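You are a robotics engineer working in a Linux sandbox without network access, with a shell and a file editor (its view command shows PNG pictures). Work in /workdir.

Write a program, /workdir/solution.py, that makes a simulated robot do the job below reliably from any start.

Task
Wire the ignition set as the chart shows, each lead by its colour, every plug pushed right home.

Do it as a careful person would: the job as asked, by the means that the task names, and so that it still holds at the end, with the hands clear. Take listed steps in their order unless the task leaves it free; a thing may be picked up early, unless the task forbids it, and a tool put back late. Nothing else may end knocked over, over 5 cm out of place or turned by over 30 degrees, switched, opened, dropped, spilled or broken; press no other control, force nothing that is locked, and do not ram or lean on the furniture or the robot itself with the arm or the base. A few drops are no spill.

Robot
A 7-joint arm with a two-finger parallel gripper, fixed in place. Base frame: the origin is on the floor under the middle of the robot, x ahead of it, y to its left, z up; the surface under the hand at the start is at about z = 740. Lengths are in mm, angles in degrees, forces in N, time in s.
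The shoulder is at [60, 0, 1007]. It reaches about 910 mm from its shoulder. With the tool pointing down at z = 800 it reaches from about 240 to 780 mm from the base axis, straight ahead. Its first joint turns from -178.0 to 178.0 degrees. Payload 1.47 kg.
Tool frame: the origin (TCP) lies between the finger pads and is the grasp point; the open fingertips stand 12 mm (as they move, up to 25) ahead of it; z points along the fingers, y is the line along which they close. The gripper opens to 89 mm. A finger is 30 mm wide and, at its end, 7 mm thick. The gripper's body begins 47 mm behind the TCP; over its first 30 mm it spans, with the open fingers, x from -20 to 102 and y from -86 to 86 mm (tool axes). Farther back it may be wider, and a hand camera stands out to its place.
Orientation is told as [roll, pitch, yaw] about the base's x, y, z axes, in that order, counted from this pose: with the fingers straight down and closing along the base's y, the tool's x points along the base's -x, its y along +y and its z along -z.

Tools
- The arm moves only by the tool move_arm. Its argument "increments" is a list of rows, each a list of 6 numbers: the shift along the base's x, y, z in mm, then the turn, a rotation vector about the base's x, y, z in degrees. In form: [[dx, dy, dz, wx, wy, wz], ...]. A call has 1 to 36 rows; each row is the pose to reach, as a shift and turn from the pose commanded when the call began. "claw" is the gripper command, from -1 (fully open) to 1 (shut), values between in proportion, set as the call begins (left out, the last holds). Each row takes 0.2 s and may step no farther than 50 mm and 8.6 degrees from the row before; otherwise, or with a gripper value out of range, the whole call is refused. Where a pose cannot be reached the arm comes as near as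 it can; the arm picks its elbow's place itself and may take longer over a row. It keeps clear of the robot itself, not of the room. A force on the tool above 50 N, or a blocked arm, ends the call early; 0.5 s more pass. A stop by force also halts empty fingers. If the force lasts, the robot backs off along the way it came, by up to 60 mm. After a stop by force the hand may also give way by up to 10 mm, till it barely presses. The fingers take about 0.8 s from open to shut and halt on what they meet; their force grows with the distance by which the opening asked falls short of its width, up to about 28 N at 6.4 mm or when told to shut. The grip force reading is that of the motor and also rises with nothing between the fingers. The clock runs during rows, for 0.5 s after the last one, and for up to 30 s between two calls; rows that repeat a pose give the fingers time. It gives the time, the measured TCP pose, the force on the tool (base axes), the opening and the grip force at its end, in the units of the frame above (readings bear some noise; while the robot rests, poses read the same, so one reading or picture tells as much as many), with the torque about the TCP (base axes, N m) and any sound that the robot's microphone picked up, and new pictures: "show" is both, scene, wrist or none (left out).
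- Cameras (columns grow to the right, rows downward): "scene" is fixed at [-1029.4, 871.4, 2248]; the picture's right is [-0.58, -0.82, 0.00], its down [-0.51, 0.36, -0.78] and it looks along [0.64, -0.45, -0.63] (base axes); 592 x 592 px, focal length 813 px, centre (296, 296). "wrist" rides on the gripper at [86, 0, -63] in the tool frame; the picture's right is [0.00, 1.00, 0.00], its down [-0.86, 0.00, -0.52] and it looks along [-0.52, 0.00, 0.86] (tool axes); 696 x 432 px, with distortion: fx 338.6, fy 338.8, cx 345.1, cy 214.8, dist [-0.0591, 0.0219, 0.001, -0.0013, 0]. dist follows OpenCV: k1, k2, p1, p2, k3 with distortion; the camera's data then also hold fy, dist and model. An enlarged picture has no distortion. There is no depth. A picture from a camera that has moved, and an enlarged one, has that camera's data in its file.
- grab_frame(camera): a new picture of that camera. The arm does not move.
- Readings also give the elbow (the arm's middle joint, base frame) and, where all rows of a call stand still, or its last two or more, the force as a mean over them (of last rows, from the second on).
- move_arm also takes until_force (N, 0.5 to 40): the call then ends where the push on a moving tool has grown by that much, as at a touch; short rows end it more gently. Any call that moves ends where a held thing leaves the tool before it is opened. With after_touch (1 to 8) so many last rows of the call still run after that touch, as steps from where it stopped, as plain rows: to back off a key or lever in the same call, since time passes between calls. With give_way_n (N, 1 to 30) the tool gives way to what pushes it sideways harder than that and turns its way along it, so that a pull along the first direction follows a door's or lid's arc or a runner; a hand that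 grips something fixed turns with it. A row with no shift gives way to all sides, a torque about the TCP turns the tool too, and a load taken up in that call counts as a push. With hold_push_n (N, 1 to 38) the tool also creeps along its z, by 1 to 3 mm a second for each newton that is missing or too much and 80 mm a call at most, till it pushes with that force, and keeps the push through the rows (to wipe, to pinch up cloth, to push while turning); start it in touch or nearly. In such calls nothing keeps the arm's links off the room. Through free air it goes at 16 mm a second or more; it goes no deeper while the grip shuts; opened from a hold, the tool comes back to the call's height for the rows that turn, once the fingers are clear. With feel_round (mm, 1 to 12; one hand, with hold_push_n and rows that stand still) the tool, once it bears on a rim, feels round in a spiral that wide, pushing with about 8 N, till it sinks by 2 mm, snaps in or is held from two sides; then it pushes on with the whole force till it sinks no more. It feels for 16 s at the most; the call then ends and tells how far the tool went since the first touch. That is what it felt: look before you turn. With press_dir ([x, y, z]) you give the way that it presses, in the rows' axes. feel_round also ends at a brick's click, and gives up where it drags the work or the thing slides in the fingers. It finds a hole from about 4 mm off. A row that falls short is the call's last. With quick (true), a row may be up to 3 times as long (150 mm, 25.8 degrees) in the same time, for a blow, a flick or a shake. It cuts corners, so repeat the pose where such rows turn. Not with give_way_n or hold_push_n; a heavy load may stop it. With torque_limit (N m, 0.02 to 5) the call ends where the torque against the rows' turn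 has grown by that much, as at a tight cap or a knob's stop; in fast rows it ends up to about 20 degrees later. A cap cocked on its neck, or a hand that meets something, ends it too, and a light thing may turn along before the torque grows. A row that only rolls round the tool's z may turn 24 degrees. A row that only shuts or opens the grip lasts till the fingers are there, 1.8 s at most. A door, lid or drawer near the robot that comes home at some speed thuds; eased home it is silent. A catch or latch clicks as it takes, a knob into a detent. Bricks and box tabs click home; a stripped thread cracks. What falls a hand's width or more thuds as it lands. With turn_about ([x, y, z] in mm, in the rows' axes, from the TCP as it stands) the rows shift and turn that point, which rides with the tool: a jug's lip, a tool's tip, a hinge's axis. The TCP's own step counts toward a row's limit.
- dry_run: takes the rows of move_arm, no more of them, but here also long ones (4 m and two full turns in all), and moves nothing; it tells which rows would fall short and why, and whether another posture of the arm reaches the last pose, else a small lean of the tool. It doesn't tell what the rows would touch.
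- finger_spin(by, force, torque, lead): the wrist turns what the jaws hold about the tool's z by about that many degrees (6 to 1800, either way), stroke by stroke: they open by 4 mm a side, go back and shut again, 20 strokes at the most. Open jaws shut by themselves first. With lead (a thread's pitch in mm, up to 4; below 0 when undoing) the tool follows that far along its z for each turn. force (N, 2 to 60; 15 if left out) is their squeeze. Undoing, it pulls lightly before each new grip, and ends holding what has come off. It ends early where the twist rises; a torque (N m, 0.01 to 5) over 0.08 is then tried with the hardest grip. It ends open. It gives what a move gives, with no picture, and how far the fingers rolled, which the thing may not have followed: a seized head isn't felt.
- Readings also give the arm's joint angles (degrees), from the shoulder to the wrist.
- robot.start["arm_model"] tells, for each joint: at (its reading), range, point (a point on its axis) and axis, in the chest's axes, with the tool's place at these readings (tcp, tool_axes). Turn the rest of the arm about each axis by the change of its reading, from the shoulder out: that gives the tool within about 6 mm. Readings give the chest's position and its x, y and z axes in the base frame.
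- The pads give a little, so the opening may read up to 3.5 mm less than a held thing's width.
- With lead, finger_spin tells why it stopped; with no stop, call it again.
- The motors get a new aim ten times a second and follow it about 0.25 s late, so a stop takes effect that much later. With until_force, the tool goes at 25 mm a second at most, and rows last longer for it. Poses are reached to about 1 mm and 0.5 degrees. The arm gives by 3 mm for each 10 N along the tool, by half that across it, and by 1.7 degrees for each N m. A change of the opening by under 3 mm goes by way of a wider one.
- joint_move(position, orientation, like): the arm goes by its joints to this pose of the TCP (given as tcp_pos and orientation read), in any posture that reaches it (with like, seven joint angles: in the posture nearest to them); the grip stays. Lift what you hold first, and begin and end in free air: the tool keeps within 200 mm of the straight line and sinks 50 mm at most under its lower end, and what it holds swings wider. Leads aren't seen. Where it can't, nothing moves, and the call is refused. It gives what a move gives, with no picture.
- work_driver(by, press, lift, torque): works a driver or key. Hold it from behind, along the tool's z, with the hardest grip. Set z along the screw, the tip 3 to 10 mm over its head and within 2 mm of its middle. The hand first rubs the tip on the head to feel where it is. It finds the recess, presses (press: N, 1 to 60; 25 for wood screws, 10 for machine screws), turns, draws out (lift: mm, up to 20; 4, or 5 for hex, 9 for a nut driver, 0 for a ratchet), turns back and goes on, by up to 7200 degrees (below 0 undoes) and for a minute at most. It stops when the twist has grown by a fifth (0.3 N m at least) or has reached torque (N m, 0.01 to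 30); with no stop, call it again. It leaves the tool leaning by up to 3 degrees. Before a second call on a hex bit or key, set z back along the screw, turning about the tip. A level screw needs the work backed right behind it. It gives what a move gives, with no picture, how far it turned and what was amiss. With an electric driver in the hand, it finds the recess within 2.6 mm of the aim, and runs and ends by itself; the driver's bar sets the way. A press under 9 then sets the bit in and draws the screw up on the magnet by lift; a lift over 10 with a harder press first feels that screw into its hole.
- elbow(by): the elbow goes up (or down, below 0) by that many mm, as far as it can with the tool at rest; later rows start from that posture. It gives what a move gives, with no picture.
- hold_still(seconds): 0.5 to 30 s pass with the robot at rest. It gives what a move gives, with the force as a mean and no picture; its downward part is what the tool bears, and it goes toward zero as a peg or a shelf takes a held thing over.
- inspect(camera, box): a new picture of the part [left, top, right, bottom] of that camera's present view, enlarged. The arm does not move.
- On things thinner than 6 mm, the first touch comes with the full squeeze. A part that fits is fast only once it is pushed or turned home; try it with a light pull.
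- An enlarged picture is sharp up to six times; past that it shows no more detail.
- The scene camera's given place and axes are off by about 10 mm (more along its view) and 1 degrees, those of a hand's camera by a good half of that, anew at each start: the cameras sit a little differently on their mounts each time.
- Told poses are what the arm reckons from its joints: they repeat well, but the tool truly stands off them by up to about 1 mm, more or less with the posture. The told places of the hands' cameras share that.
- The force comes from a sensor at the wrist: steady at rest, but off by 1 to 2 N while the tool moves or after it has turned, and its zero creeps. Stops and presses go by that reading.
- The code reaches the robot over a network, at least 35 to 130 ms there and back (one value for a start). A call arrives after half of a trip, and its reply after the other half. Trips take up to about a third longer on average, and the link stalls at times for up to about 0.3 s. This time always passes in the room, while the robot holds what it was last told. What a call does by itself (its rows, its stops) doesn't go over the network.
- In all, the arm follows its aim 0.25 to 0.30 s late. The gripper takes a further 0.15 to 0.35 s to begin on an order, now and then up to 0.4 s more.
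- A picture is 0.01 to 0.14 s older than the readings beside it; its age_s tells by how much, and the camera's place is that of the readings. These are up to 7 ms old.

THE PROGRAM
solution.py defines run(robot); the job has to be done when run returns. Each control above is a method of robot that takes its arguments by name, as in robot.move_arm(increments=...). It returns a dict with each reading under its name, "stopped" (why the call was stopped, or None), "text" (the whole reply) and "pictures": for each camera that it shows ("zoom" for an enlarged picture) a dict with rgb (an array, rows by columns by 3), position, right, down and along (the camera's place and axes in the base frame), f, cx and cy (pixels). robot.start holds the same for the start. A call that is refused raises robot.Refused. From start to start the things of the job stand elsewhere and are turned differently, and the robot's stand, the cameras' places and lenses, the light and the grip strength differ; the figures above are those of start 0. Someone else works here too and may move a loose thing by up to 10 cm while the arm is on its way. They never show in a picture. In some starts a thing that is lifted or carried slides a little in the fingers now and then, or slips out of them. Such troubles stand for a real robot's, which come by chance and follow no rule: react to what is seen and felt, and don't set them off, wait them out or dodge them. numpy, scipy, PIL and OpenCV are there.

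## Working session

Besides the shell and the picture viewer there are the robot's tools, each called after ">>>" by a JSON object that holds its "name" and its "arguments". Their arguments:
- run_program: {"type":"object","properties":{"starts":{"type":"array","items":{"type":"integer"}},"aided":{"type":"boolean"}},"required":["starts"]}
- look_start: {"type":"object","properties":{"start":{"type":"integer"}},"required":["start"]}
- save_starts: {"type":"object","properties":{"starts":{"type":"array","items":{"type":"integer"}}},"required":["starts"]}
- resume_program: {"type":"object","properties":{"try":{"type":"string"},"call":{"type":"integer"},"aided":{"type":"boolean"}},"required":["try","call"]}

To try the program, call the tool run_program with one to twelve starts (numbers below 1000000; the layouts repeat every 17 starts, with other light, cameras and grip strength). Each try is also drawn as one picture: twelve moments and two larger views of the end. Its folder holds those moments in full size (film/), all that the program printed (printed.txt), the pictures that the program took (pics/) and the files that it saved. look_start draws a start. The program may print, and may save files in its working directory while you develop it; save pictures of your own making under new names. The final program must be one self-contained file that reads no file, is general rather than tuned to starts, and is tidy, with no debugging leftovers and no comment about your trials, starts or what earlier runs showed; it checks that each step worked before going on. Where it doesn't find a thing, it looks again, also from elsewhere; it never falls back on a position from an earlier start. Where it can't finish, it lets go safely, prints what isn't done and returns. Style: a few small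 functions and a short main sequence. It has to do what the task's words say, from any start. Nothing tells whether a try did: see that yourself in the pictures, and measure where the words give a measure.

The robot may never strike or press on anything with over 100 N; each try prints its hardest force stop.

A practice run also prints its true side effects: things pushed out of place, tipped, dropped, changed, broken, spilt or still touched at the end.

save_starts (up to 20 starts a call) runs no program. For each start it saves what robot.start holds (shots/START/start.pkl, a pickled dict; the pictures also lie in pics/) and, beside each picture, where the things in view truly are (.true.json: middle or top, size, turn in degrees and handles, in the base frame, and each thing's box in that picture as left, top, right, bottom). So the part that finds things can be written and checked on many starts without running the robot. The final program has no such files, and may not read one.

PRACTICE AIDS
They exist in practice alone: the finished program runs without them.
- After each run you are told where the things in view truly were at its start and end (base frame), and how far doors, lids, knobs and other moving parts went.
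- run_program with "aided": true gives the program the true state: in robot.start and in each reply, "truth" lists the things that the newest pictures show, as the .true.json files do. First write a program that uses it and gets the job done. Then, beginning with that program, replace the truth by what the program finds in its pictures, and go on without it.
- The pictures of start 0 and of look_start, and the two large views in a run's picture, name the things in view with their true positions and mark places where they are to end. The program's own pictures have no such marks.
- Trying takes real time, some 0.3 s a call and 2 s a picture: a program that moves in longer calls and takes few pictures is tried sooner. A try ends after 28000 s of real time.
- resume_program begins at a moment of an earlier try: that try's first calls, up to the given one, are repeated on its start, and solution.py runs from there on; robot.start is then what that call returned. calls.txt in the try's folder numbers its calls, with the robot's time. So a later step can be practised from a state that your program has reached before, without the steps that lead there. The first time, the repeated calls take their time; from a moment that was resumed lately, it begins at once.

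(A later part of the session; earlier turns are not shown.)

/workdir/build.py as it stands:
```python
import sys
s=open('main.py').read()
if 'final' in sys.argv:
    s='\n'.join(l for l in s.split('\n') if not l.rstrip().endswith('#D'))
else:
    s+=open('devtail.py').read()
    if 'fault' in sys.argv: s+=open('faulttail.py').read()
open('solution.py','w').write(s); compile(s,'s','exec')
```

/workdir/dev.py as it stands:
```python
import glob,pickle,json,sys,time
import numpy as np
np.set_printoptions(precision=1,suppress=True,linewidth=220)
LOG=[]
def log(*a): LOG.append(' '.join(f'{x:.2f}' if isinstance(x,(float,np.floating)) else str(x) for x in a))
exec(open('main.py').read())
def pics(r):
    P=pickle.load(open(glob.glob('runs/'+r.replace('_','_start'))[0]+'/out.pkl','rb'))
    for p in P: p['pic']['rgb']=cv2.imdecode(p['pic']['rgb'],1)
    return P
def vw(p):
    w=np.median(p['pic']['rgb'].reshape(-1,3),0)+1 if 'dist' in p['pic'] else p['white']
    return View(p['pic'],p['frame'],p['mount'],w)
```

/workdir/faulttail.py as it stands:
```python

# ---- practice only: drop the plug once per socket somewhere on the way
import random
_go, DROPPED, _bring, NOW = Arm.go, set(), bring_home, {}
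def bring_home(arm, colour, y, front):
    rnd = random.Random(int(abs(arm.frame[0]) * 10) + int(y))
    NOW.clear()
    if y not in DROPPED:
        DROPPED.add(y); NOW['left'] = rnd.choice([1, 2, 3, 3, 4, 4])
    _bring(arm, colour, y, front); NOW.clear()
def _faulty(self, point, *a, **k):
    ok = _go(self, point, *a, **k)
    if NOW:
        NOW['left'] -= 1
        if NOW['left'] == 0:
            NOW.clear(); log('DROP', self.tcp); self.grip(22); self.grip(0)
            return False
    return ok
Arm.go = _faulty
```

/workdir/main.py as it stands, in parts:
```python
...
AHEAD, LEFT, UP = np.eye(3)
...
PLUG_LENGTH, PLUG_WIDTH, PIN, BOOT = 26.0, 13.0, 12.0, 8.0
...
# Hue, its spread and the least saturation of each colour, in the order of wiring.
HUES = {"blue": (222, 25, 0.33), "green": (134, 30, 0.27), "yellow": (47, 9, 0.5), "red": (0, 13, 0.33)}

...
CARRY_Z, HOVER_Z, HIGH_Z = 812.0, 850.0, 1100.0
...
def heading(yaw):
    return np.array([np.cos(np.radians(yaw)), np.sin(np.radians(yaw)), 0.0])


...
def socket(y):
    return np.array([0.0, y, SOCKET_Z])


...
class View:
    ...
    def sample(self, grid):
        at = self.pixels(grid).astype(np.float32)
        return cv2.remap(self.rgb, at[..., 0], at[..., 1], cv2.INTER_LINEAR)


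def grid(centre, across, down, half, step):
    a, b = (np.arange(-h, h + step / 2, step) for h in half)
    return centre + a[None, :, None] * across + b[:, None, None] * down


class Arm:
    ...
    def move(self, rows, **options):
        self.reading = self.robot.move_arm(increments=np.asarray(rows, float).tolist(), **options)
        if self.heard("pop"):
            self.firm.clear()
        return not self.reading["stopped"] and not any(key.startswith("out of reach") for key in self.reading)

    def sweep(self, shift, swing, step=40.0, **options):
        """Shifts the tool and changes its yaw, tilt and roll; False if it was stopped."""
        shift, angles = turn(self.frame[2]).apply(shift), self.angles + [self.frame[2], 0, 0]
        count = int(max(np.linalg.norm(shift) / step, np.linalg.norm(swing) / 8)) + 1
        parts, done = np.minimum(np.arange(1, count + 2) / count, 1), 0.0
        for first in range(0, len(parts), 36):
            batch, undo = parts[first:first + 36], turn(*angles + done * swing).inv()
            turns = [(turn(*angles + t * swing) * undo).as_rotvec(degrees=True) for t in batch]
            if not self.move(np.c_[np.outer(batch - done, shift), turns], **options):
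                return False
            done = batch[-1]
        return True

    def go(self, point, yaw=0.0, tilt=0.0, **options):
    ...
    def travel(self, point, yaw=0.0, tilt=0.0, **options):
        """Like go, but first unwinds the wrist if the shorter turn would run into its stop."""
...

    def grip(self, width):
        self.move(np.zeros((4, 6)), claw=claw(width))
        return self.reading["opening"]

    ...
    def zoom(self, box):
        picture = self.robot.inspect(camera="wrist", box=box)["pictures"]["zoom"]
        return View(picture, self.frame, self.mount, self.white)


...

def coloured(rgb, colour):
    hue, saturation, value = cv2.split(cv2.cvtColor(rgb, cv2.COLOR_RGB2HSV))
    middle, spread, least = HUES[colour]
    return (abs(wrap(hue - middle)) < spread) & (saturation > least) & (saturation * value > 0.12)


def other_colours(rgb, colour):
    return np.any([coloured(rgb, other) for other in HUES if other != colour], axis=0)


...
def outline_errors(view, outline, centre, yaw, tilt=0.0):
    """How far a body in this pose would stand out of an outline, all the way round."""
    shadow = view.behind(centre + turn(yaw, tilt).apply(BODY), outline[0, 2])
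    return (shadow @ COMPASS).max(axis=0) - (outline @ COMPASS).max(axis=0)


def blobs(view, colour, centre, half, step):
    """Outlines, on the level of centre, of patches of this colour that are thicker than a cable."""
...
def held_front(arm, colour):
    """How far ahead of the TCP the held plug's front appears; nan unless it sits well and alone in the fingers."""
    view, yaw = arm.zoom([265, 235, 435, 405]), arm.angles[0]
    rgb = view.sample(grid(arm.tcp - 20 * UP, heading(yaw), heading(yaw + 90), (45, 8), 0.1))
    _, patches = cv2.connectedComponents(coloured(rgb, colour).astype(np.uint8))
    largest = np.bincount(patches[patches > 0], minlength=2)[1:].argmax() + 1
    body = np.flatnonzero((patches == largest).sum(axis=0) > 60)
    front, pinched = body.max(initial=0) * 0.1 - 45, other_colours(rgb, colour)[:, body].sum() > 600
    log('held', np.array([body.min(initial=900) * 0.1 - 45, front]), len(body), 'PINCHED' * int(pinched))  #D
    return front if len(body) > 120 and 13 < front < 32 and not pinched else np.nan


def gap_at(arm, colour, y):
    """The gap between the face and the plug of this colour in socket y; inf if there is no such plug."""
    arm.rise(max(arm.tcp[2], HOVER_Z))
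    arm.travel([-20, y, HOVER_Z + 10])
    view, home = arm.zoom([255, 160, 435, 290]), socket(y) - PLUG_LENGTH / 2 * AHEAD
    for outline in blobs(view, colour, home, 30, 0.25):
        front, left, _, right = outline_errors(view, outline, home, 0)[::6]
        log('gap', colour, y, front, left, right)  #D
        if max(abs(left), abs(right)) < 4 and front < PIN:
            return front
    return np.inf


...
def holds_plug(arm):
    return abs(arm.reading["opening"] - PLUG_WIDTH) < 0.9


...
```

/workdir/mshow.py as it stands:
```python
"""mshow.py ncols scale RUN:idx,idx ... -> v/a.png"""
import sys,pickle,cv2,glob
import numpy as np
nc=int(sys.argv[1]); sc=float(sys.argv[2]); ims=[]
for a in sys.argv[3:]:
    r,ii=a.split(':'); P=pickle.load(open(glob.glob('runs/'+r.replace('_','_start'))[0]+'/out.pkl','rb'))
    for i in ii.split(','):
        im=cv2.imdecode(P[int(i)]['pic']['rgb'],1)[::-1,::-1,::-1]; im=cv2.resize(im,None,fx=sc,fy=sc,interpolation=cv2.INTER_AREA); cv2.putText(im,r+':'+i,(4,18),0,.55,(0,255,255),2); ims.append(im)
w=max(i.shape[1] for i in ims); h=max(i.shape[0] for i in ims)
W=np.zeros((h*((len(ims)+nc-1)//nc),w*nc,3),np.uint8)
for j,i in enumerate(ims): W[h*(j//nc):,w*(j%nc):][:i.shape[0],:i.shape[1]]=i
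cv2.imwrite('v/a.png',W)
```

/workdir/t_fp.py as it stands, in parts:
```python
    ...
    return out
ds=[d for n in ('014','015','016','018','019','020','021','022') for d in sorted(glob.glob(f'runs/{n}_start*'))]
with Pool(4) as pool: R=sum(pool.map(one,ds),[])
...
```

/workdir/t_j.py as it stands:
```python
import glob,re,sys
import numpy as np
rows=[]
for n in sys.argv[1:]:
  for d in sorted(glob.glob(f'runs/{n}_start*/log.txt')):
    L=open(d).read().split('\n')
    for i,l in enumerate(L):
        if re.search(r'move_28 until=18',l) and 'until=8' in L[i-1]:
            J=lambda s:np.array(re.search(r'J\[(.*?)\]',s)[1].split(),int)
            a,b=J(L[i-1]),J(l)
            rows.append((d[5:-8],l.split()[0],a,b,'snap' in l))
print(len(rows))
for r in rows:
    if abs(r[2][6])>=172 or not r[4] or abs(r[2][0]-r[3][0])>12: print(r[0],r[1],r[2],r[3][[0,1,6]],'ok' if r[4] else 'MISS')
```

View /workdir/v/a.png

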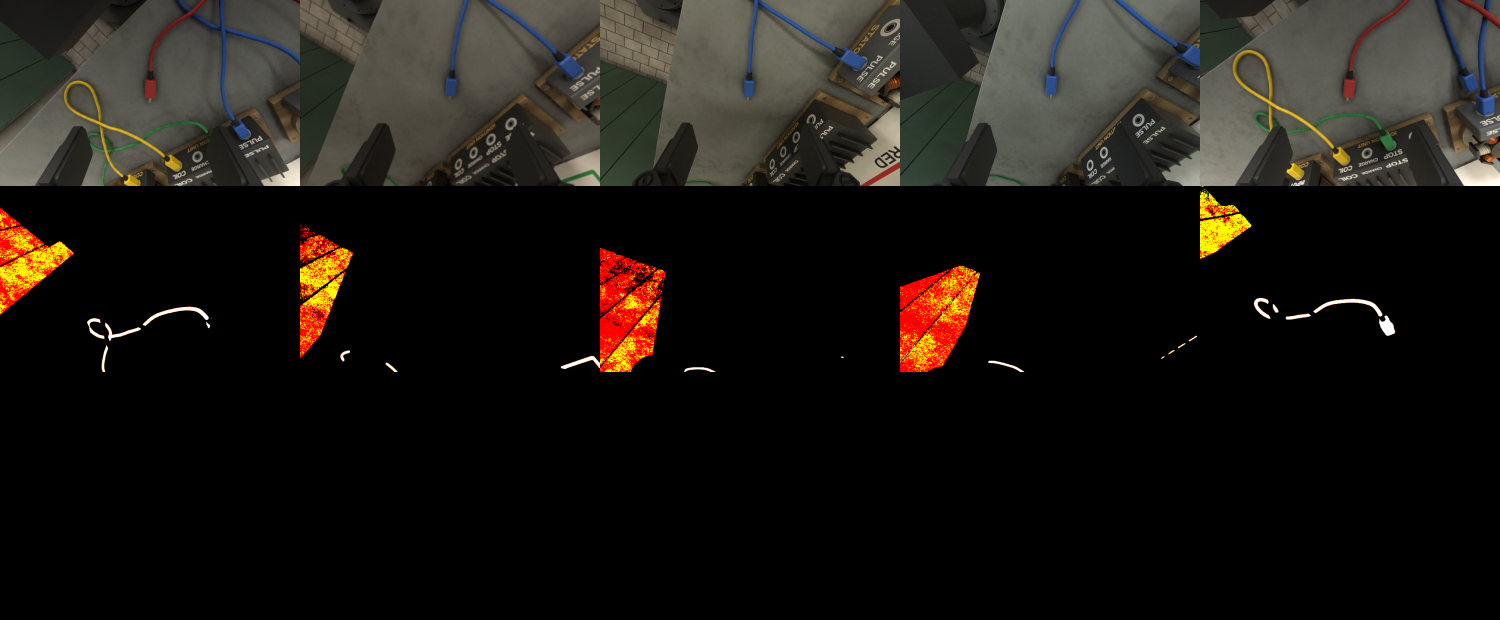

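```bash
cd /workdir && python - <<'E'
s=open('main.py').read()
def rep(a,b):
    global s
    assert s.count(a)==1,(a,s.count(a))
    s=s.replace(a,b)
rep('"yellow": (47, 9, 0.5)','"yellow": (56, 18, 0.5)')
rep('''def coloured(rgb, colour):
''','''def coloured(rgb, colour, paler=0.0):
''')
rep("(saturation > least) &","(saturation > least - paler) &")
rep("cv2.connectedComponents(coloured(rgb, colour).astype(np.uint8))","cv2.connectedComponents(coloured(rgb, colour, paler=0.07).astype(np.uint8))")
rep('''    arm.travel([-20, y, HOVER_Z + 10])
    view, home = arm.zoom([255, 160, 435, 290]), socket(y) - PLUG_LENGTH / 2 * AHEAD
    for outline in blobs(view, colour, home, 30, 0.25):
        front, left, _, right = outline_errors(view, outline, home, 0)[::6]
        log('gap', colour, y, front, left, right)  #D
        if max(abs(left), abs(right)) < 4 and front < PIN:
            return front
''','''    home = socket(y) - PLUG_LENGTH / 2 * AHEAD
    for yaw in (0, -20 * np.sign(y)):
        arm.travel([-20, y, HOVER_Z + 10], yaw)
        view = arm.zoom([255, 160, 435, 290])
        for outline in blobs(view, colour, home, 30, 0.25):
            front, left, _, right = outline_errors(view, outline, home, 0)[::6]
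            log('gap', colour, y, front, left, right)  #D
            if max(abs(left), abs(right)) < 4 and front < PIN:
                return front
''')
rep('''    def grip(self, width):
''','''    def lean_elbow(self):
        """Leans an upright upper arm aside, where the shoulder would else have to swing round for a small move."""
        if abs(self.reading["joint angles"][1]) < 10:
            self.reading = self.robot.elbow(by=-20)

    def grip(self, width):
''')
open('main.py','w').write(s)
E
cat > t_held.py <<'E'
exec(open('dev.py').read())
from multiprocessing import Pool
def meas(v,p,colour,paler):
    yaw=p['angles'][0]
    rgb = v.sample(grid(p['tcp'] - 20 * UP, heading(yaw), heading(yaw + 90), (45, 8), 0.1))
    _, patches = cv2.connectedComponents(coloured(rgb, colour,paler).astype(np.uint8))
    largest = np.bincount(patches[patches > 0], minlength=2)[1:].argmax() + 1
    body = np.flatnonzero((patches == largest).sum(axis=0) > 60)
    return body.max(initial=0) * 0.1 - 45, len(body), other_colours(rgb, colour)[:, body].sum()
def one(d):
    r=d.split('/')[1].replace('start',''); out=[]
    try: P=pics(r)
    except Exception as e: return out
    for i,p in enumerate(P):
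        if 'dist' in p['pic'] or p['opening']>20 or not p['truth']: continue
        c=min(p['truth'],key=lambda t:np.linalg.norm(t[1]-p['tcp']+20*UP))[0]
        v=vw(p); out.append((r,i,c,*meas(v,p,c,0),*meas(v,p,c,.07)))
    return out
ds=[d for n in ('014','015','016','018','019','020','021','022') for d in sorted(glob.glob(f'runs/{n}_start*'))]
with Pool(4) as pool: R=sum(pool.map(one,ds),[])
for c in HUES:
    A=np.array([r[3:] for r in R if r[2]==c]); print(c,len(A))
    q=[0,1,5,50,95,99,100]
    print('  dfront',np.percentile(A[:,3]-A[:,0],q),' front',np.percentile(A[:,3],q)); print('  len',np.percentile(A[:,1],q),np.percentile(A[:,4],q),' pinch',np.percentile(A[:,2],q[3:]),np.percentile(A[:,5],q[3:]))
print([(r[0],r[1],r[2],round(float(r[3]),1),round(float(r[6]),1)) for r in R if abs(r[3]-r[6])>1.2])
E
python t_held.py
```

```text
blue 215
  dfront [0.1 0.1 0.1 0.1 0.2 0.2 0.2]  front [15.6 17.9 18.4 24.8 26.2 26.7 27.3]
  len [249.  289.3 295.  320.  336.  374.2 397. ] [289.  293.1 297.7 324.  354.3 377.9 401. ]  pinch [ 0.   0.  21.5 38. ] [ 0.   0.  28.4 48. ]
green 109
  dfront [0.1 0.1 0.1 0.1 0.2 0.2 0.3]  front [17.4 17.7 17.9 24.6 26.6 26.9 27.2]
  len [235.  286.2 291.  313.  325.  329.8 333. ] [287.  290.1 293.  316.  329.  334.9 338. ]  pinch [ 0.   0.6 42.2 51. ] [ 0.   1.  47.4 62. ]
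yellow 227
  dfront [ 0.   0.   0.   0.1  0.2  2.  22. ]  front [13.7 16.4 18.1 24.7 27.  45.  45. ]
  len [166.  232.6 280.3 317.  339.  507.1 610. ] [280.  283.3 290.3 322.  362.1 517.7 691. ]  pinch [   0.     1.    68.2 3791. ] [   0.     1.7  149.8 3791. ]
red 224
  dfront [0.  0.  0.1 0.1 0.2 0.3 1.2]  front [ 2.2 13.4 22.4 24.7 26.3 26.9 27.3]
  len [251.  269.9 285.3 320.  333.  344.4 367. ] [256.  273.9 292.4 323.  341.9 362.1 382. ]  pinch [ 0.  0.  0. 32.] [ 0.  0.  0. 55.]
[('020_306', 162, 'yellow', 18.6, 20.1), ('020_306', 163, 'yellow', 20.8, 22.7), ('020_317', 102, 'red', 13.7, 14.9), ('021_311', 60, 'yellow', 20.2, 42.2), ('021_311', 66, 'yellow', 26.4, 28.8), ('021_311', 73, 'yellow', 11.6, 13.7)]
```

```bash
cd /workdir && python mshow.py 4 0.55 021_311:60,66,73 020_306:162
```

```text
(no output)
```

View /workdir/v/a.png

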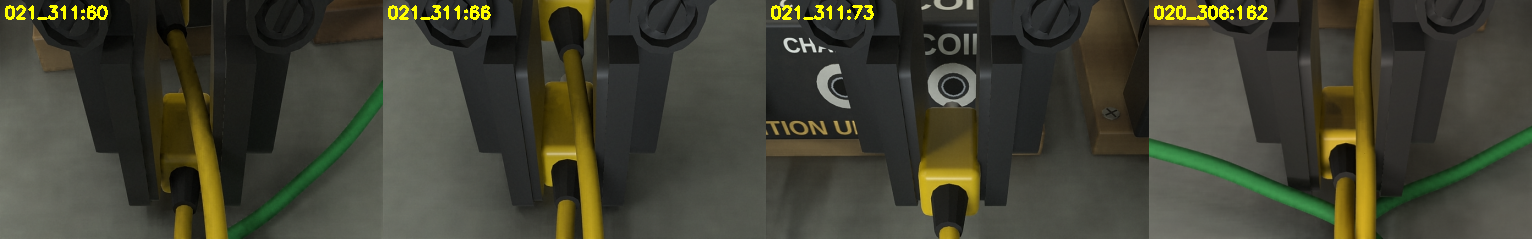

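```bash
cd /workdir && python - <<'E'
s=open('main.py').read()
def rep(a,b):
    global s
    assert s.count(a)==1,(a,s.count(a))
    s=s.replace(a,b)
rep('''        """Leans an upright upper arm aside, where the shoulder would else have to swing round for a small move."""
        if abs(self.reading["joint angles"][1]) < 10:
''','''        """With the upper arm upright and the wrist near its stop, a small move would swing the shoulder round."""
        joints = np.abs(self.reading["joint angles"])
        if joints[1] < 12 and joints[6] > 165:
''')
rep('''            return False
    return holds_plug(arm)
''','''            return False
    arm.lean_elbow()
    return holds_plug(arm)
''')
open('main.py','w').write(s)
E
python build.py
```

```text
(no output)
```

>>> {"name": "run_program", "arguments": {"starts": [411,428,110], "aided": true}}

```text
start 411: the program ran to its end; ended at 514 s after 325 calls; force stops 0; side effects: none; picture: runs/023_start411/film.png
truly, at the start (base frame, mm): red lead middle [536.0, 316.0, 743.0]; red plug middle [647.0, 355.0, 746.0], turned -79.0 degrees; red plug middle [657.0, 304.0, 746.0], turned -79.0 degrees; blue lead middle [324.0, 259.0, 743.0]; blue plug middle [422.0, 328.0, 746.0], turned -67.0 degrees; blue plug middle [442.0, 280.0, 747.0], turned -67.0 degrees; yellow lead middle [345.0, -267.0, 743.0]; yellow plug middle [464.0, -282.0, 746.0], turned -110.0 degrees; yellow plug middle [446.0, -331.0, 746.0], turned -110.0 degrees; green lead middle [397.0, -228.0, 747.0]; green plug middle [549.0, -273.0, 746.0], turned -97.0 degrees; wiring chart middle [702.0, -2.0, 873.0], turned -93.0 degrees
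truly, at the end (base frame, mm): red lead middle [340.0, 131.0, 762.0]; red plug middle [432.0, 30.0, 776.0], turned -89.0 degrees; red plug middle [431.0, 230.0, 775.0], turned -89.0 degrees; blue lead middle [325.0, 133.0, 760.0]; blue plug middle [432.0, 102.0, 776.0], turned -90.0 degrees; blue plug middle [432.0, 190.0, 776.0], turned -90.0 degrees; yellow lead middle [326.0, -63.0, 759.0]; yellow plug middle [431.0, -94.0, 775.0], turned -90.0 degrees; yellow plug middle [432.0, -6.0, 776.0], turned -90.0 degrees; green lead middle [371.0, -60.0, 768.0]; green plug middle [432.0, 66.0, 776.0], turned -90.0 degrees; wiring chart middle [702.0, -2.0, 873.0], turned -93.0 degrees
truly, parts that move: brown mailer right inner wall turns from 90 (shut) to 0 (open) degrees: -0 at the start, -0 to -0 on the way, -0 at the end; brown mailer right wall top turns from 90 (shut) to 0 (open) degrees: -0 at the start, -0 to -0 on the way, -0 at the end; brown mailer right outer wall turns from 90 (shut) to 0 (open) degrees: -0 at the start, -0 to -0 on the way, -0 at the end; brown mailer right front ear turns from 90 (shut) to 0 (open) degrees: -0 at the start, -0 to -0 on the way, -0 at the end; brown mailer right back ear turns from 90 (shut) to 0 (open) degrees: 0 at the start, 0 to 0 on the way, 0 at the end

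start 428: the program ran to its end; ended at 478 s after 289 calls; force stops 0; side effects: none; picture: runs/023_start428/film.png
truly, at the start (base frame, mm): red lead middle [536.0, 316.0, 743.0]; red plug middle [647.0, 355.0, 746.0], turned -79.0 degrees; red plug middle [657.0, 304.0, 746.0], turned -79.0 degrees; blue lead middle [324.0, 259.0, 743.0]; blue plug middle [422.0, 328.0, 746.0], turned -67.0 degrees; blue plug middle [442.0, 280.0, 747.0], turned -67.0 degrees; yellow lead middle [345.0, -267.0, 743.0]; yellow plug middle [464.0, -282.0, 746.0], turned -110.0 degrees; yellow plug middle [446.0, -331.0, 746.0], turned -110.0 degrees; green lead middle [397.0, -228.0, 747.0]; green plug middle [549.0, -273.0, 746.0], turned -97.0 degrees; wiring chart middle [702.0, -2.0, 873.0], turned -93.0 degrees
truly, at the end (base frame, mm): red lead middle [335.0, 133.0, 767.0]; red plug middle [432.0, 30.0, 776.0], turned -90.0 degrees; red plug middle [432.0, 230.0, 776.0], turned -90.0 degrees; blue lead middle [326.0, 132.0, 761.0]; blue plug middle [432.0, 102.0, 776.0], turned -90.0 degrees; blue plug middle [432.0, 190.0, 776.0], turned -90.0 degrees; yellow lead middle [325.0, -54.0, 757.0]; yellow plug middle [432.0, -94.0, 776.0], turned -90.0 degrees; yellow plug middle [432.0, -6.0, 776.0], turned -90.0 degrees; green lead middle [386.0, -70.0, 760.0]; green plug middle [432.0, 66.0, 776.0], turned -90.0 degrees; wiring chart middle [702.0, -2.0, 873.0], turned -93.0 degrees
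truly, parts that move: brown mailer right inner wall turns from 90 (shut) to 0 (open) degrees: -0 at the start, -0 to -0 on the way, -0 at the end; brown mailer right wall top turns from 90 (shut) to 0 (open) degrees: -0 at the start, -0 to -0 on the way, -0 at the end; brown mailer right outer wall turns from 90 (shut) to 0 (open) degrees: -0 at the start, -0 to -0 on the way, -0 at the end; brown mailer right back ear turns from 90 (shut) to 0 (open) degrees: 0 at the start, 0 to 0 on the way, 0 at the end; brown mailer right front ear turns from 90 (shut) to 0 (open) degrees: -0 at the start, -0 to -0 on the way, -0 at the end

start 110: the program ran to its end; ended at 414 s after 253 calls; force stops 0; side effects: none; picture: runs/023_start110/film.png
truly, at the start (base frame, mm): red lead middle [118.0, 470.0, 743.0]; red plug middle [206.0, 552.0, 746.0], turned -61.0 degrees; red plug middle [231.0, 508.0, 746.0], turned -63.0 degrees; blue lead middle [204.0, 501.0, 743.0]; blue plug middle [306.0, 566.0, 746.0], turned -70.0 degrees; blue plug middle [323.0, 516.0, 746.0], turned -69.0 degrees; yellow lead middle [684.0, -96.0, 743.0]; yellow plug middle [723.0, 17.0, 746.0], turned -31.0 degrees; yellow plug middle [767.0, -10.0, 746.0], turned -31.0 degrees; green lead middle [607.0, 22.0, 745.0]; green plug middle [734.0, 110.0, 746.0], turned -52.0 degrees; wiring chart middle [643.0, 372.0, 873.0], turned -49.0 degrees
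truly, at the end (base frame, mm): red lead middle [326.0, 228.0, 762.0]; red plug middle [461.0, 220.0, 775.0], turned -46.0 degrees; red plug middle [319.0, 362.0, 776.0], turned -45.0 degrees; blue lead middle [301.0, 229.0, 755.0]; blue plug middle [410.0, 271.0, 776.0], turned -46.0 degrees; blue plug middle [347.0, 333.0, 775.0], turned -45.0 degrees; yellow lead middle [446.0, 85.0, 758.0]; yellow plug middle [548.0, 133.0, 776.0], turned -45.0 degrees; yellow plug middle [486.0, 195.0, 776.0], turned -45.0 degrees; green lead middle [489.0, 142.0, 766.0]; green plug middle [435.0, 246.0, 776.0], turned -45.0 degrees; wiring chart middle [643.0, 372.0, 873.0], turned -49.0 degrees
truly, parts that move: brown mailer right inner wall turns from 90 (shut) to 0 (open) degrees: -0 at the start, -0 to -0 on the way, -0 at the end; brown mailer right wall top turns from 90 (shut) to 0 (open) degrees: -0 at the start, -0 to -0 on the way, -0 at the end; brown mailer right outer wall turns from 90 (shut) to 0 (open) degrees: -0 at the start, -0 to -0 on the way, -0 at the end; brown mailer right back ear turns from 90 (shut) to 0 (open) degrees: 0 at the start, 0 to 0 on the way, 0 at the end; brown mailer right front ear turns from 90 (shut) to 0 (open) degrees: -0 at the start, -0 to -0 on the way, -0 at the end
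```

```bash
cd /workdir; python summ.py 023 | cut -c1-400; python t_j.py 023; grep -h -B1 -A6 " elbow" runs/023_start4*/log.txt | cut -c1-150 | head -70
```

```text
110 J J D P ok J D o2.7@69 P ok D P ok P ok P ok J P ok J P ok | gaps 14 -1.31 0.69 
411 J D P SLID[0.6, 2.0]@49 ok P SLID[-0.1, 1.1]@71 ok D P(c41) D P(c208) D J P(c340) D P(c145) ok P ok P ok D D P ok P ok | gaps 14 -0.66 0.85 
428 J D P ok P ok D D D D P ok P ok P ok D D P ok P ok | gaps 14 -0.51 0.23 
21
023_start411 181 [-64 -11  78 152  20  32 176] [-80 -25 160] ok
023_start411 226 [-78 -14  81 152  26  33 160] [-92 -15 159] ok
023_start411 297 [  82  -14  -81  152  -25   32 -158] [  95  -14 -157] ok
023_start428 145 [-69 -11  83 152  21  32 175] [-82 -23 162] ok
023_start428 261 [  82  -13  -80  152  -25   32 -157] [  96  -13 -157] ok
222 t356 move_3 -> [-44.1 -53.3 811.9] y0 t0 F[0 0 0] o12.7 J[-19 -8 18 155 5 33 175] 
223 t357 elbow0 by=-20 -> [-44.2 -53.9 812.1] y-0 t-0 F[0 0 0] o12.7 J[-68 -20 71 153 32 38 155] 
224 inspect #43 y[-40.9 -54. 793. ] y-0 t90
   . held [-7.6 24.2] 319 
225 t359 move_6 until=8 -> [-33.9 -53.9 796.3] y-0 t0 F[0 0 0] o12.7 J[-78 -14 81 152 26 33 160] 
226 t363 move_28 until=18 -> [-15.9 -53.1 795.3] y-0 t-0 F[-4 1 2] o12.7 J[-92 -15 94 148 28 34 159] STOP stopped in row 18: the force on the tool cha
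   . push [-15.9 -53.1 795.3] snap
227 t366 move_4 claw=0.48 -> [-16. -53. 795.2] y-0 t-0 F[0 0 -1] o22.7 J[-91 -15 94 148 28 34 159] 
--
293 t482 move_3 -> [-45.5 -18.5 812.1] y-0 t-0 F[0 0 0] o12.7 J[2 -8 3 155 0 33 -175] 
294 t484 elbow0 by=-20 -> [-45.4 -17.6 812.3] y-0 t-0 F[0 0 -1] o12.7 J[72 -20 -70 153 -31 38 -152] 
295 inspect #55 r[-39.8 -18. 793. ] y-0 t90
   . held [-5.7 27. ] 328 
296 t486 move_7 until=8 -> [-33.9 -18.1 796.1] y0 t-0 F[0 0 -1] o12.7 J[82 -14 -81 152 -25 32 -158] 
297 t489 move_28 until=18 -> [-17.8 -17. 795.2] y1 t-0 F[-2 3 1] o12.7 J[95 -14 -94 149 -26 34 -157] STOP stopped in row 16: the force on the tool cha
   . push [-17.8 -17. 795.2] snap
298 t492 move_4 claw=0.48 -> [-17.9 -17. 795.2] y1 t-0 F[0 0 0] o22.7 J[95 -14 -93 149 -26 34 -157] 
--
186 t314 move_3 -> [-44.5 -53.8 811.8] y-0 t-0 F[0 0 0] o12.9 J[-21 -8 20 155 5 33 175] 
187 t316 elbow0 by=-20 -> [-44.7 -53.9 811.6] y-0 t-0 F[0 0 0] o12.9 J[-69 -21 72 153 34 39 154] 
188 inspect #37 y[-39.2 -53.6 792. ] y0 t92
   . held [-7.6 25.7] 334 
189 t318 move_6 until=8 -> [-33.8 -53.8 795.6] y-0 t-0 F[0 0 0] o12.9 J[-80 -15 83 152 28 33 158] 
190 t322 move_28 until=18 -> [-17.4 -53.7 795. ] y-0 t-0 F[0 0 -1] o12.9 J[-91 -16 94 148 30 35 157] STOP stopped in row 17: the force on the tool cha
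   . push [-17.4 -53.7 795. ] snap
191 t324 move_4 claw=0.48 -> [-17.1 -54.2 795.4] y-0 t0 F[0 0 0] o22.8 J[-91 -16 93 149 30 34 157] 
--
257 t444 move_3 -> [-45.2 -18.7 811.9] y0 t-0 F[0 0 0] o13.2 J[2 -8 3 155 1 33 -176] 
258 t446 elbow0 by=-20 -> [-45.2 -18.4 811.8] y0 t-0 F[0 0 0] o13.2 J[72 -20 -71 153 -31 38 -153] 
259 inspect #49 r[-40.2 -18.6 792. ] y0 t90
   . held [-11.9 25.3] 340 
260 t448 move_6 until=8 -> [-34.5 -17.8 795.9] y-0 t0 F[0 0 0] o12.9 J[82 -13 -80 152 -25 32 -157] 
261 t452 move_28 until=18 -> [-17. -17.6 795.5] y-0 t-1 F[0 0 -1] o12.9 J[96 -13 -94 148 -25 34 -157] STOP stopped in row 16: the force on the tool ch
   . push [-17. -17.6 795.5] snap
262 t454 move_4 claw=0.48 -> [-17.2 -17.7 795.5] y-0 t-0 F[0 0 0] o22.8 J[95 -13 -94 149 -25 33 -157] 
```

```bash
cd /workdir && awk '/clutter 41/{f=1} f{print} /clutter 145/{c=1} c&&/held/{exit}' runs/023_start411/log.txt | grep -E "clutter|draw|until=|claw=1 |grab|held" | cut -c1-125
```

```text
   . clutter 41
100 t164 move_10 until=4 -> [43.5 -314.9 778. ] y-4 t-0 F[0 0 0] o22.7 J[-14 25 -18 120 12 37 144] STOP stopped in row 8: the
106 grab_frame #23 y[19.6 -333.1 746. ] y-19 t90 y[1.5 -378.1 746. ] y-20 t90
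   . draw [-85. -293.3 743. ] -18 [-49.7 5.3 0. ] 6
109 t179 move_13 until=4 -> [-84.8 -293.6 765.1] y-18 t0 F[0 0 0] o23.2 J[-15 10 -23 146 9 25 152] STOP stopped in row 13: th
111 t182 move_4 claw=1 -> [-84.8 -293.5 765.1] y-18 t0 F[0 0 0] o3.5 J[-15 10 -23 146 9 25 152] 
113 t186 move_6 until=5 -> [-134.5 -287.8 772.9] y-18 t0 F[0 0 0] o3.5 J[-16 1 -28 154 1 24 153] 
118 grab_frame #24 y[-27.4 -325. 746. ] y-20 t90 g[-2.4 -318.1 746. ] y-9 t90
120 grab_frame #25 g[-2.4 -318.1 746. ] y-9 t90 y[-27.4 -325. 746. ] y-20 t90
   . clutter 208
123 t200 move_10 until=4 -> [-6.5 -318.2 777.9] y-9 t0 F[0 0 1] o23.2 J[-16 19 -20 130 12 33 144] STOP stopped in row 8: the 
129 grab_frame #26 y[-27.4 -325. 746. ] y-20 t90 g[-2.4 -318.1 746. ] y-9 t90
   . draw [-154.5 -254.3 743. ] -54 [0. 50. 0.] 1
132 t215 move_13 until=4 -> [-154.6 -254.6 765. ] y-54 t0 F[0 0 1] o22.7 J[-111 -9 74 161 22 23 176] STOP stopped in row 13: 
134 t218 move_4 claw=1 -> [-154.7 -254.6 765. ] y-54 t0 F[0 0 0] o3.5 J[-111 -9 74 161 22 23 176] 
136 t222 move_7 until=5 -> [-154.7 -204.7 773.4] y-54 t0 F[0 0 0] o3.5 J[-94 -24 70 165 46 32 168] 
144 grab_frame #27 y[-27.4 -326. 746. ] y-20 t90 g[-23.4 -311. 746. ] y-30 t90
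146 grab_frame #28 g[-23.4 -311. 746. ] y-30 t90 y[-27.4 -326. 746. ] y-20 t90
   . clutter 340
149 t242 move_10 until=4 -> [-28. -309.2 777.9] y-29 t0 F[0 1 1] o22.4 J[-41 14 4 135 -2 31 174] STOP stopped in row 7: the f
155 grab_frame #29 y[-27.4 -326. 746. ] y-20 t90 g[-23.4 -311. 746. ] y-30 t90
   . draw [-67.3 -284.9 743. ] -32 [-50. 1.7 0. ] 7
158 t256 move_14 until=4 -> [-67.3 -285.1 765.2] y-32 t-0 F[0 0 0] o22.4 J[-39 10 2 144 0 26 175] STOP stopped in row 14: the
160 t259 move_4 claw=1 -> [-67.2 -285.1 765.3] y-32 t-0 F[0 0 0] o3.5 J[-39 10 2 144 0 26 175] 
162 t263 move_7 until=5 -> [-116.9 -282.9 773.8] y-32 t-0 F[0 0 0] o3.5 J[-41 2 0 152 1 26 170] 
167 grab_frame #30 y[-28.4 -334. 746. ] y-22 t90 g[-69.4 -307.9 746. ] y-25 t90
169 grab_frame #31 g[-69.4 -307.9 746. ] y-25 t90 y[-28.4 -334. 746. ] y-22 t90
   . clutter 145
172 t279 move_10 until=4 -> [-72.9 -307.1 770.3] y-25 t0 F[0 0 0] o23.2 J[-38 10 -2 143 1 27 164] 
173 t281 move_4 claw=1 -> [-72.9 -307. 770.3] y-25 t0 F[0 0 0] o13.2 J[-38 10 -2 143 1 27 164] 
   . held [-10.9 18.8] 298 
```

```bash
cd /workdir && cp main.py main_023.py && python build.py final && python - <<'E'
import ast,re
s=open('solution.py').read(); t=ast.parse(s)
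defs=[]
for n in ast.walk(t):
    if isinstance(n,(ast.FunctionDef,ast.ClassDef)): defs.append(n.name)
    if isinstance(n,ast.Name) and isinstance(n.ctx,ast.Store): defs.append(n.id)
    if isinstance(n,ast.alias): defs.append((n.asname or n.name).split('.')[0])
    if isinstance(n,ast.arg): defs.append(n.arg)
print('unused',[d for d in set(defs) if len(re.findall(r'\b'+d+r'\b',s))<2])
print('lines',s.count('\n'),'longest',max(map(len,s.split('\n'))),'log(' in s,'#D' in s,'open(' in s,'truth' in s)
E
grep -n "#" solution.py; sed -n '/def lean_elbow/,/def grip/p;/^def gap_at/,/^# ---/p;/^def carry/,$p' solution.py
```

```text
unused []
lines 696 longest 117 False False False False
17:# The robot.
23:# The set and its leads.
33:# Hue, its spread and the least saturation of each colour, in the order of wiring.
36:# The handling: the grip's place behind a plug's centre, the opening round it, heights of the TCP.
40:# The forces with which a plug is pushed in.
43:# So many square mm of cable under the fingertips are in their way.
77:# ---------------------------------------------------------------- camera and arm
127:        self.firm = set()  # sockets whose plug was pushed right home since any plug was last heard to pop out
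215:# ---------------------------------------------------------------- the set and its chart
345:# ---------------------------------------------------------------- seeing plugs and cables
501:# ---------------------------------------------------------------- handling
    def lean_elbow(self):
        """With the upper arm upright and the wrist near its stop, a small move would swing the shoulder round."""
        joints = np.abs(self.reading["joint angles"])
        if joints[1] < 12 and joints[6] > 165:
            self.reading = self.robot.elbow(by=-20)

    def grip(self, width):
def gap_at(arm, colour, y):
    """The gap between the face and the plug of this colour in socket y; inf if there is no such plug."""
    arm.rise(max(arm.tcp[2], HOVER_Z))
    home = socket(y) - PLUG_LENGTH / 2 * AHEAD
    for yaw in (0, -20 * np.sign(y)):
        arm.travel([-20, y, HOVER_Z + 10], yaw)
        view = arm.zoom([255, 160, 435, 290])
        for outline in blobs(view, colour, home, 30, 0.25):
            front, left, _, right = outline_errors(view, outline, home, 0)[::6]
            if max(abs(left), abs(right)) < 4 and front < PIN:
                return front
    return np.inf


# ---------------------------------------------------------------- handling
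def carry(arm, y):
    """Carries the held plug low round the set to the front of socket y."""
    arm.rise(CARRY_Z, step=15)
    x, side, _ = arm.tcp
    for point in ([min(x, -75), np.clip(side, BOARDS_RIGHT - 50, BOARDS_LEFT + 50)], [-75, y], [-45, y]):
        if not (holds_plug(arm) and arm.travel(level(point, CARRY_Z), step=25)):
            return False
    arm.lean_elbow()
    return holds_plug(arm)


def press(arm, force):
    """Pushes straight at the faces till the tool bears."""
    arm.sweep(40 * AHEAD, np.zeros(3), step=1.5, until_force=force)


def push_home(arm, y, home):
    """Pushes the held plug into socket y till the TCP is at home, feeling round for the hole if need be."""
    def is_in():
        return arm.heard("snap") or arm.tcp[0] > home[0] - 2

    before = home - (PIN + 4) * AHEAD
    if not arm.go(before, step=4, until_force=8):
        return False
    press(arm, PUSH)
    if arm.heard("snap"):
        arm.firm.add(y)
    if not is_in():
        arm.go(before, step=10)
        arm.move(np.zeros((10, 6)), hold_push_n=PUSH, press_dir=heading(arm.frame[2]).tolist(), feel_round=6)
    return is_in()


def bring_home(arm, colour, y, front):
    """Takes the plug just gripped from the bench to socket y, or lays it down again if that goes amiss."""
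    home = level([-PLUG_LENGTH / 2 - GRIP_BEHIND, y], arm.tcp[2] + SOCKET_Z + 0.5 - LYING_Z)
    if carry(arm, y) and abs(held_front(arm, colour) - front) < 3 and push_home(arm, y, home):
        let_go(arm)
    else:
        put_down(arm, colour)


def press_again(arm, y, gap, force):
    """Takes a new, low grip on the plug that stands in socket y and pushes it."""
    hold = socket(y) - (gap + PLUG_LENGTH / 2 + GRIP_BEHIND + 3) * AHEAD + (FINGERTIP - 5) * UP
    arm.go(level(hold, HOVER_Z), claw=claw(JAWS))
    if arm.go(hold, step=5, until_force=5):
        arm.grip(0)
        if holds_plug(arm):
            press(arm, force)
            if arm.heard("snap") or force == HARD_PUSH:
                arm.firm.add(y)
    let_go(arm)


def check_socket(arm, colour, y):
    """Looks at socket y, and pushes its plug again unless it is firmly home; returns the gap that is left."""
    gap = gap_at(arm, colour, y)
    for force in (PUSH, HARD_PUSH):
        if gap < PIN and (gap > HOME_GAP or y not in arm.firm):
            press_again(arm, y, gap, force)
            gap = gap_at(arm, colour, y)
    return gap


def plug_in(arm, colour, y, side):
    """Brings a plug of this colour home in socket y; its lead is looked for on this side first."""
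    hemmed_in = False
    for _ in range(12):
        view, plugs = find_plugs(arm, colour, side)
        if not plugs:
            return
        plugs.sort(key=lambda plug: np.linalg.norm(plug.centre - socket(y)))
        if hemmed_in or not has_room(arm, grip_point(plugs[0]), plugs[0].yaw):
            hemmed_in = False
            if any(draw_in(arm, view, colour, plug) for plug in plugs):
                continue
            plugs.reverse()
        front = pick_up(arm, colour, plugs[0])
        hemmed_in = np.isnan(front)
        if not hemmed_in:
            bring_home(arm, colour, y, front)
            if check_socket(arm, colour, y) < PIN:
                return


def wire(arm, wiring):
    """Plugs in every lead and then checks all sockets again; returns the ends that aren't home."""
    ends = [(colour, y) for colour in wiring for y in sorted(wiring[colour], key=abs, reverse=True) if y != SWITCH_Y]
    gaps = dict.fromkeys(ends, np.inf)
    for _ in range(3):
        for colour, y in ends:
            if gaps[colour, y] > PIN:
                plug_in(arm, colour, y, np.sign(sum(wiring[colour])))
        gaps = {(colour, y): check_socket(arm, colour, y) for colour, y in sorted(ends, key=lambda end: end[1])}
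        if max(gaps.values()) <= HOME_GAP:
            break
    return [end for end in ends if gaps[end] > HOME_GAP]


def run(robot):
    arm = Arm(robot)
    wiring = read_chart(arm) if any(survey(arm) for _ in range(2)) else None
    if wiring is None:
        print("Not done: no lead is wired, as the ignition set or its chart was not found.")
        return
    for colour, y in wire(arm, wiring):
        print(f"Not done: no {colour} plug is home in socket {SOCKET_YS.index(y) + 1} from the left.")
    arm.travel([-60, 0, 950], 0, 10, claw=claw(WIDEST))
```

```bash
cd /workdir && python - <<'E'
s=open('main.py').read()
a='''"""With the upper arm upright and the wrist near its stop, a small move would swing the shoulder round."""'''
assert a in s
s=s.replace(a,'''"""Lowers the elbow where, with the wrist near its stop, a small move would swing the shoulder round."""''')
open('main.py','w').write(s)
E
python build.py && sed -i 's/for yaw in (0, -20 \* np.sign(y)):/for yaw in (-20 * np.sign(y), 0):/' solution.py && grep -n "for yaw in (-20" solution.py
```

```text
498:    for yaw in (-20 * np.sign(y), 0):
```

>>> {"name": "run_program", "arguments": {"starts": [433,446], "aided": true}}

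```text
start 433: the program ran to its end; ended at 434 s after 253 calls; force stops 0; side effects: none; picture: runs/024_start433/film.png
truly, at the start (base frame, mm): red lead middle [118.0, 470.0, 743.0]; red plug middle [206.0, 552.0, 746.0], turned -61.0 degrees; red plug middle [231.0, 508.0, 746.0], turned -63.0 degrees; blue lead middle [204.0, 501.0, 743.0]; blue plug middle [306.0, 566.0, 746.0], turned -70.0 degrees; blue plug middle [323.0, 516.0, 746.0], turned -69.0 degrees; yellow lead middle [684.0, -96.0, 743.0]; yellow plug middle [723.0, 17.0, 746.0], turned -31.0 degrees; yellow plug middle [767.0, -10.0, 746.0], turned -31.0 degrees; green lead middle [607.0, 22.0, 745.0]; green plug middle [734.0, 110.0, 746.0], turned -52.0 degrees; brown mailer right inner wall middle [79.0, 554.0, 741.0], turned to -0.0 degrees (shut 90.0, open 0.0); brake pad box middle [184.0, 636.0, 749.0], turned 48.0 degrees; brown mailer right back ear middle [79.0, 670.0, 741.0], turned to 0.0 degrees (shut 90.0, open 0.0); brown mailer right lid wing middle [133.0, 733.0, 741.0], turned to 0.0 degrees (shut 90.0, open 0.0)
truly, at the end (base frame, mm): red lead middle [324.0, 229.0, 761.0]; red plug middle [461.0, 220.0, 775.0], turned -45.0 degrees; red plug middle [319.0, 362.0, 776.0], turned -45.0 degrees; blue lead middle [308.0, 222.0, 759.0]; blue plug middle [410.0, 271.0, 777.0], turned -45.0 degrees; blue plug middle [348.0, 333.0, 776.0], turned -45.0 degrees; yellow lead middle [445.0, 85.0, 759.0]; yellow plug middle [548.0, 133.0, 776.0], turned -45.0 degrees; yellow plug middle [486.0, 195.0, 776.0], turned -45.0 degrees; green lead middle [489.0, 143.0, 766.0]; green plug middle [435.0, 246.0, 776.0], turned -45.0 degrees; wiring chart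 middle [643.0, 372.0, 873.0], turned -49.0 degrees
truly, parts that move: brown mailer right inner wall turns from 90 (shut) to 0 (open) degrees: -0 at the start, -0 to -0 on the way, -0 at the end; brown mailer right back ear turns from 90 (shut) to 0 (open) degrees: 0 at the start, 0 to 0 on the way, 0 at the end; brown mailer right lid wing turns from 90 (shut) to 0 (open) degrees: 0 at the start, 0 to 0 on the way, 0 at the end; brown mailer right wall top turns from 90 (shut) to 0 (open) degrees: -0 at the start, -0 to -0 on the way, -0 at the end; brown mailer right outer wall turns from 90 (shut) to 0 (open) degrees: -0 at the start, -0 to -0 on the way, -0 at the end

start 446: the program ran to its end; ended at 431 s after 261 calls; force stops 0; side effects: none; picture: runs/024_start446/film.png
truly, at the start (base frame, mm): red lead middle [719.0, -24.0, 743.0]; red plug middle [785.0, -126.0, 746.0], turned -163.0 degrees; red plug middle [736.0, -141.0, 746.0], turned -163.0 degrees; blue lead middle [468.0, -3.0, 743.0]; blue plug middle [586.0, -27.0, 746.0], turned -114.0 degrees; blue plug middle [565.0, -74.0, 746.0], turned -114.0 degrees; yellow lead middle [161.0, -570.0, 743.0]; green lead middle [154.0, -392.0, 745.0]; brown mailer right inner wall middle [696.0, 133.0, 741.0], turned to -0.0 degrees (shut 90.0, open 0.0); brown mailer right wall top middle [720.0, 157.0, 741.0], turned to -0.0 degrees (shut 90.0, open 0.0); brake pad box middle [778.0, 29.0, 749.0], turned -42.0 degrees; brown mailer right outer wall middle [745.0, 182.0, 741.0], turned to -0.0 degrees (shut 90.0, open 0.0); brown mailer right front ear middle [696.0, 248.0, 741.0], turned to -0.0 degrees (shut 90.0, open 0.0); brown mailer right back ear middle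 [811.0, 133.0, 741.0], turned to 0.0 degrees (shut 90.0, open 0.0)
truly, at the end (base frame, mm): red lead middle [371.0, -113.0, 762.0]; red plug middle [362.0, -249.0, 776.0], turned -135.0 degrees; red plug middle [503.0, -107.0, 776.0], turned -135.0 degrees; blue lead middle [364.0, -95.0, 758.0]; blue plug middle [413.0, -198.0, 776.0], turned -135.0 degrees; blue plug middle [475.0, -135.0, 776.0], turned -135.0 degrees; yellow lead middle [225.0, -236.0, 758.0]; yellow plug middle [274.0, -336.0, 776.0], turned -135.0 degrees; yellow plug middle [337.0, -274.0, 776.0], turned -135.0 degrees; green lead middle [261.0, -271.0, 767.0]; green plug middle [387.0, -223.0, 776.0], turned -135.0 degrees; wiring chart middle [596.0, -420.0, 873.0], turned -143.0 degrees
truly, parts that move: brown mailer right inner wall turns from 90 (shut) to 0 (open) degrees: -0 at the start, -0 to -0 on the way, -0 at the end; brown mailer right wall top turns from 90 (shut) to 0 (open) degrees: -0 at the start, -0 to -0 on the way, -0 at the end; brown mailer right outer wall turns from 90 (shut) to 0 (open) degrees: -0 at the start, -0 to -0 on the way, -0 at the end; brown mailer right front ear turns from 90 (shut) to 0 (open) degrees: -0 at the start, -0 to -0 on the way, -0 at the end; brown mailer right back ear turns from 90 (shut) to 0 (open) degrees: 0 at the start, 0 to 0 on the way, 0 at the end; brown mailer right lid wing turns from 90 (shut) to 0 (open) degrees: 0 at the start, 0 to 0 on the way, 0 at the end; brown mailer back wall turns from 90 (shut) to 0 (open) degrees: -0 at the start, -0 to -0 on the way, -0 at the end
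```

```bash
cd /workdir && python summ.py 024 | cut -c1-300; for d in runs/024_start*; do grep "\. gap" $d/log.txt | tail -7 | tr -s ' ' | tr '\n' ';'; echo; done; python build.py final && cp main.py main_final1.py && grep -c "for yaw in (0, -20" solution.py; md5sum solution.py
```

```text
433 J J D P ok J D o2.9@69 P ok D P ok P ok P ok J P ok J P ok | gaps 14 -1.33 -0.23 
446 J D P ok P ok D P ok D P ok P ok D P ok P ok | gaps 14 -0.87 0.63 
 . gap yellow -142.00 -0.23 -0.77 -1.25; . gap yellow -54.00 -0.77 -0.04 -0.52; . gap red -18.00 -0.50 -0.05 -0.03; . gap green 18.00 -0.55 -0.12 -0.10; . gap blue 54.00 -1.33 -0.10 -0.09; . gap blue 142.00 -0.53 -0.36 0.41; . gap red 182.00 -0.83 -0.32 0.19;
 . gap yellow -142.00 0.38 -1.25 -0.27; . gap yellow -54.00 0.42 -0.00 -0.03; . gap red -18.00 0.15 -0.25 0.22; . gap green 18.00 -0.38 -0.20 0.18; . gap blue 54.00 -0.59 -0.22 0.16; . gap blue 142.00 -0.58 -0.16 0.23; . gap red 182.00 -0.83 -0.22 0.16;
1
1ddf7d3d89ad0230a9c6ff8770c88689  solution.py
```

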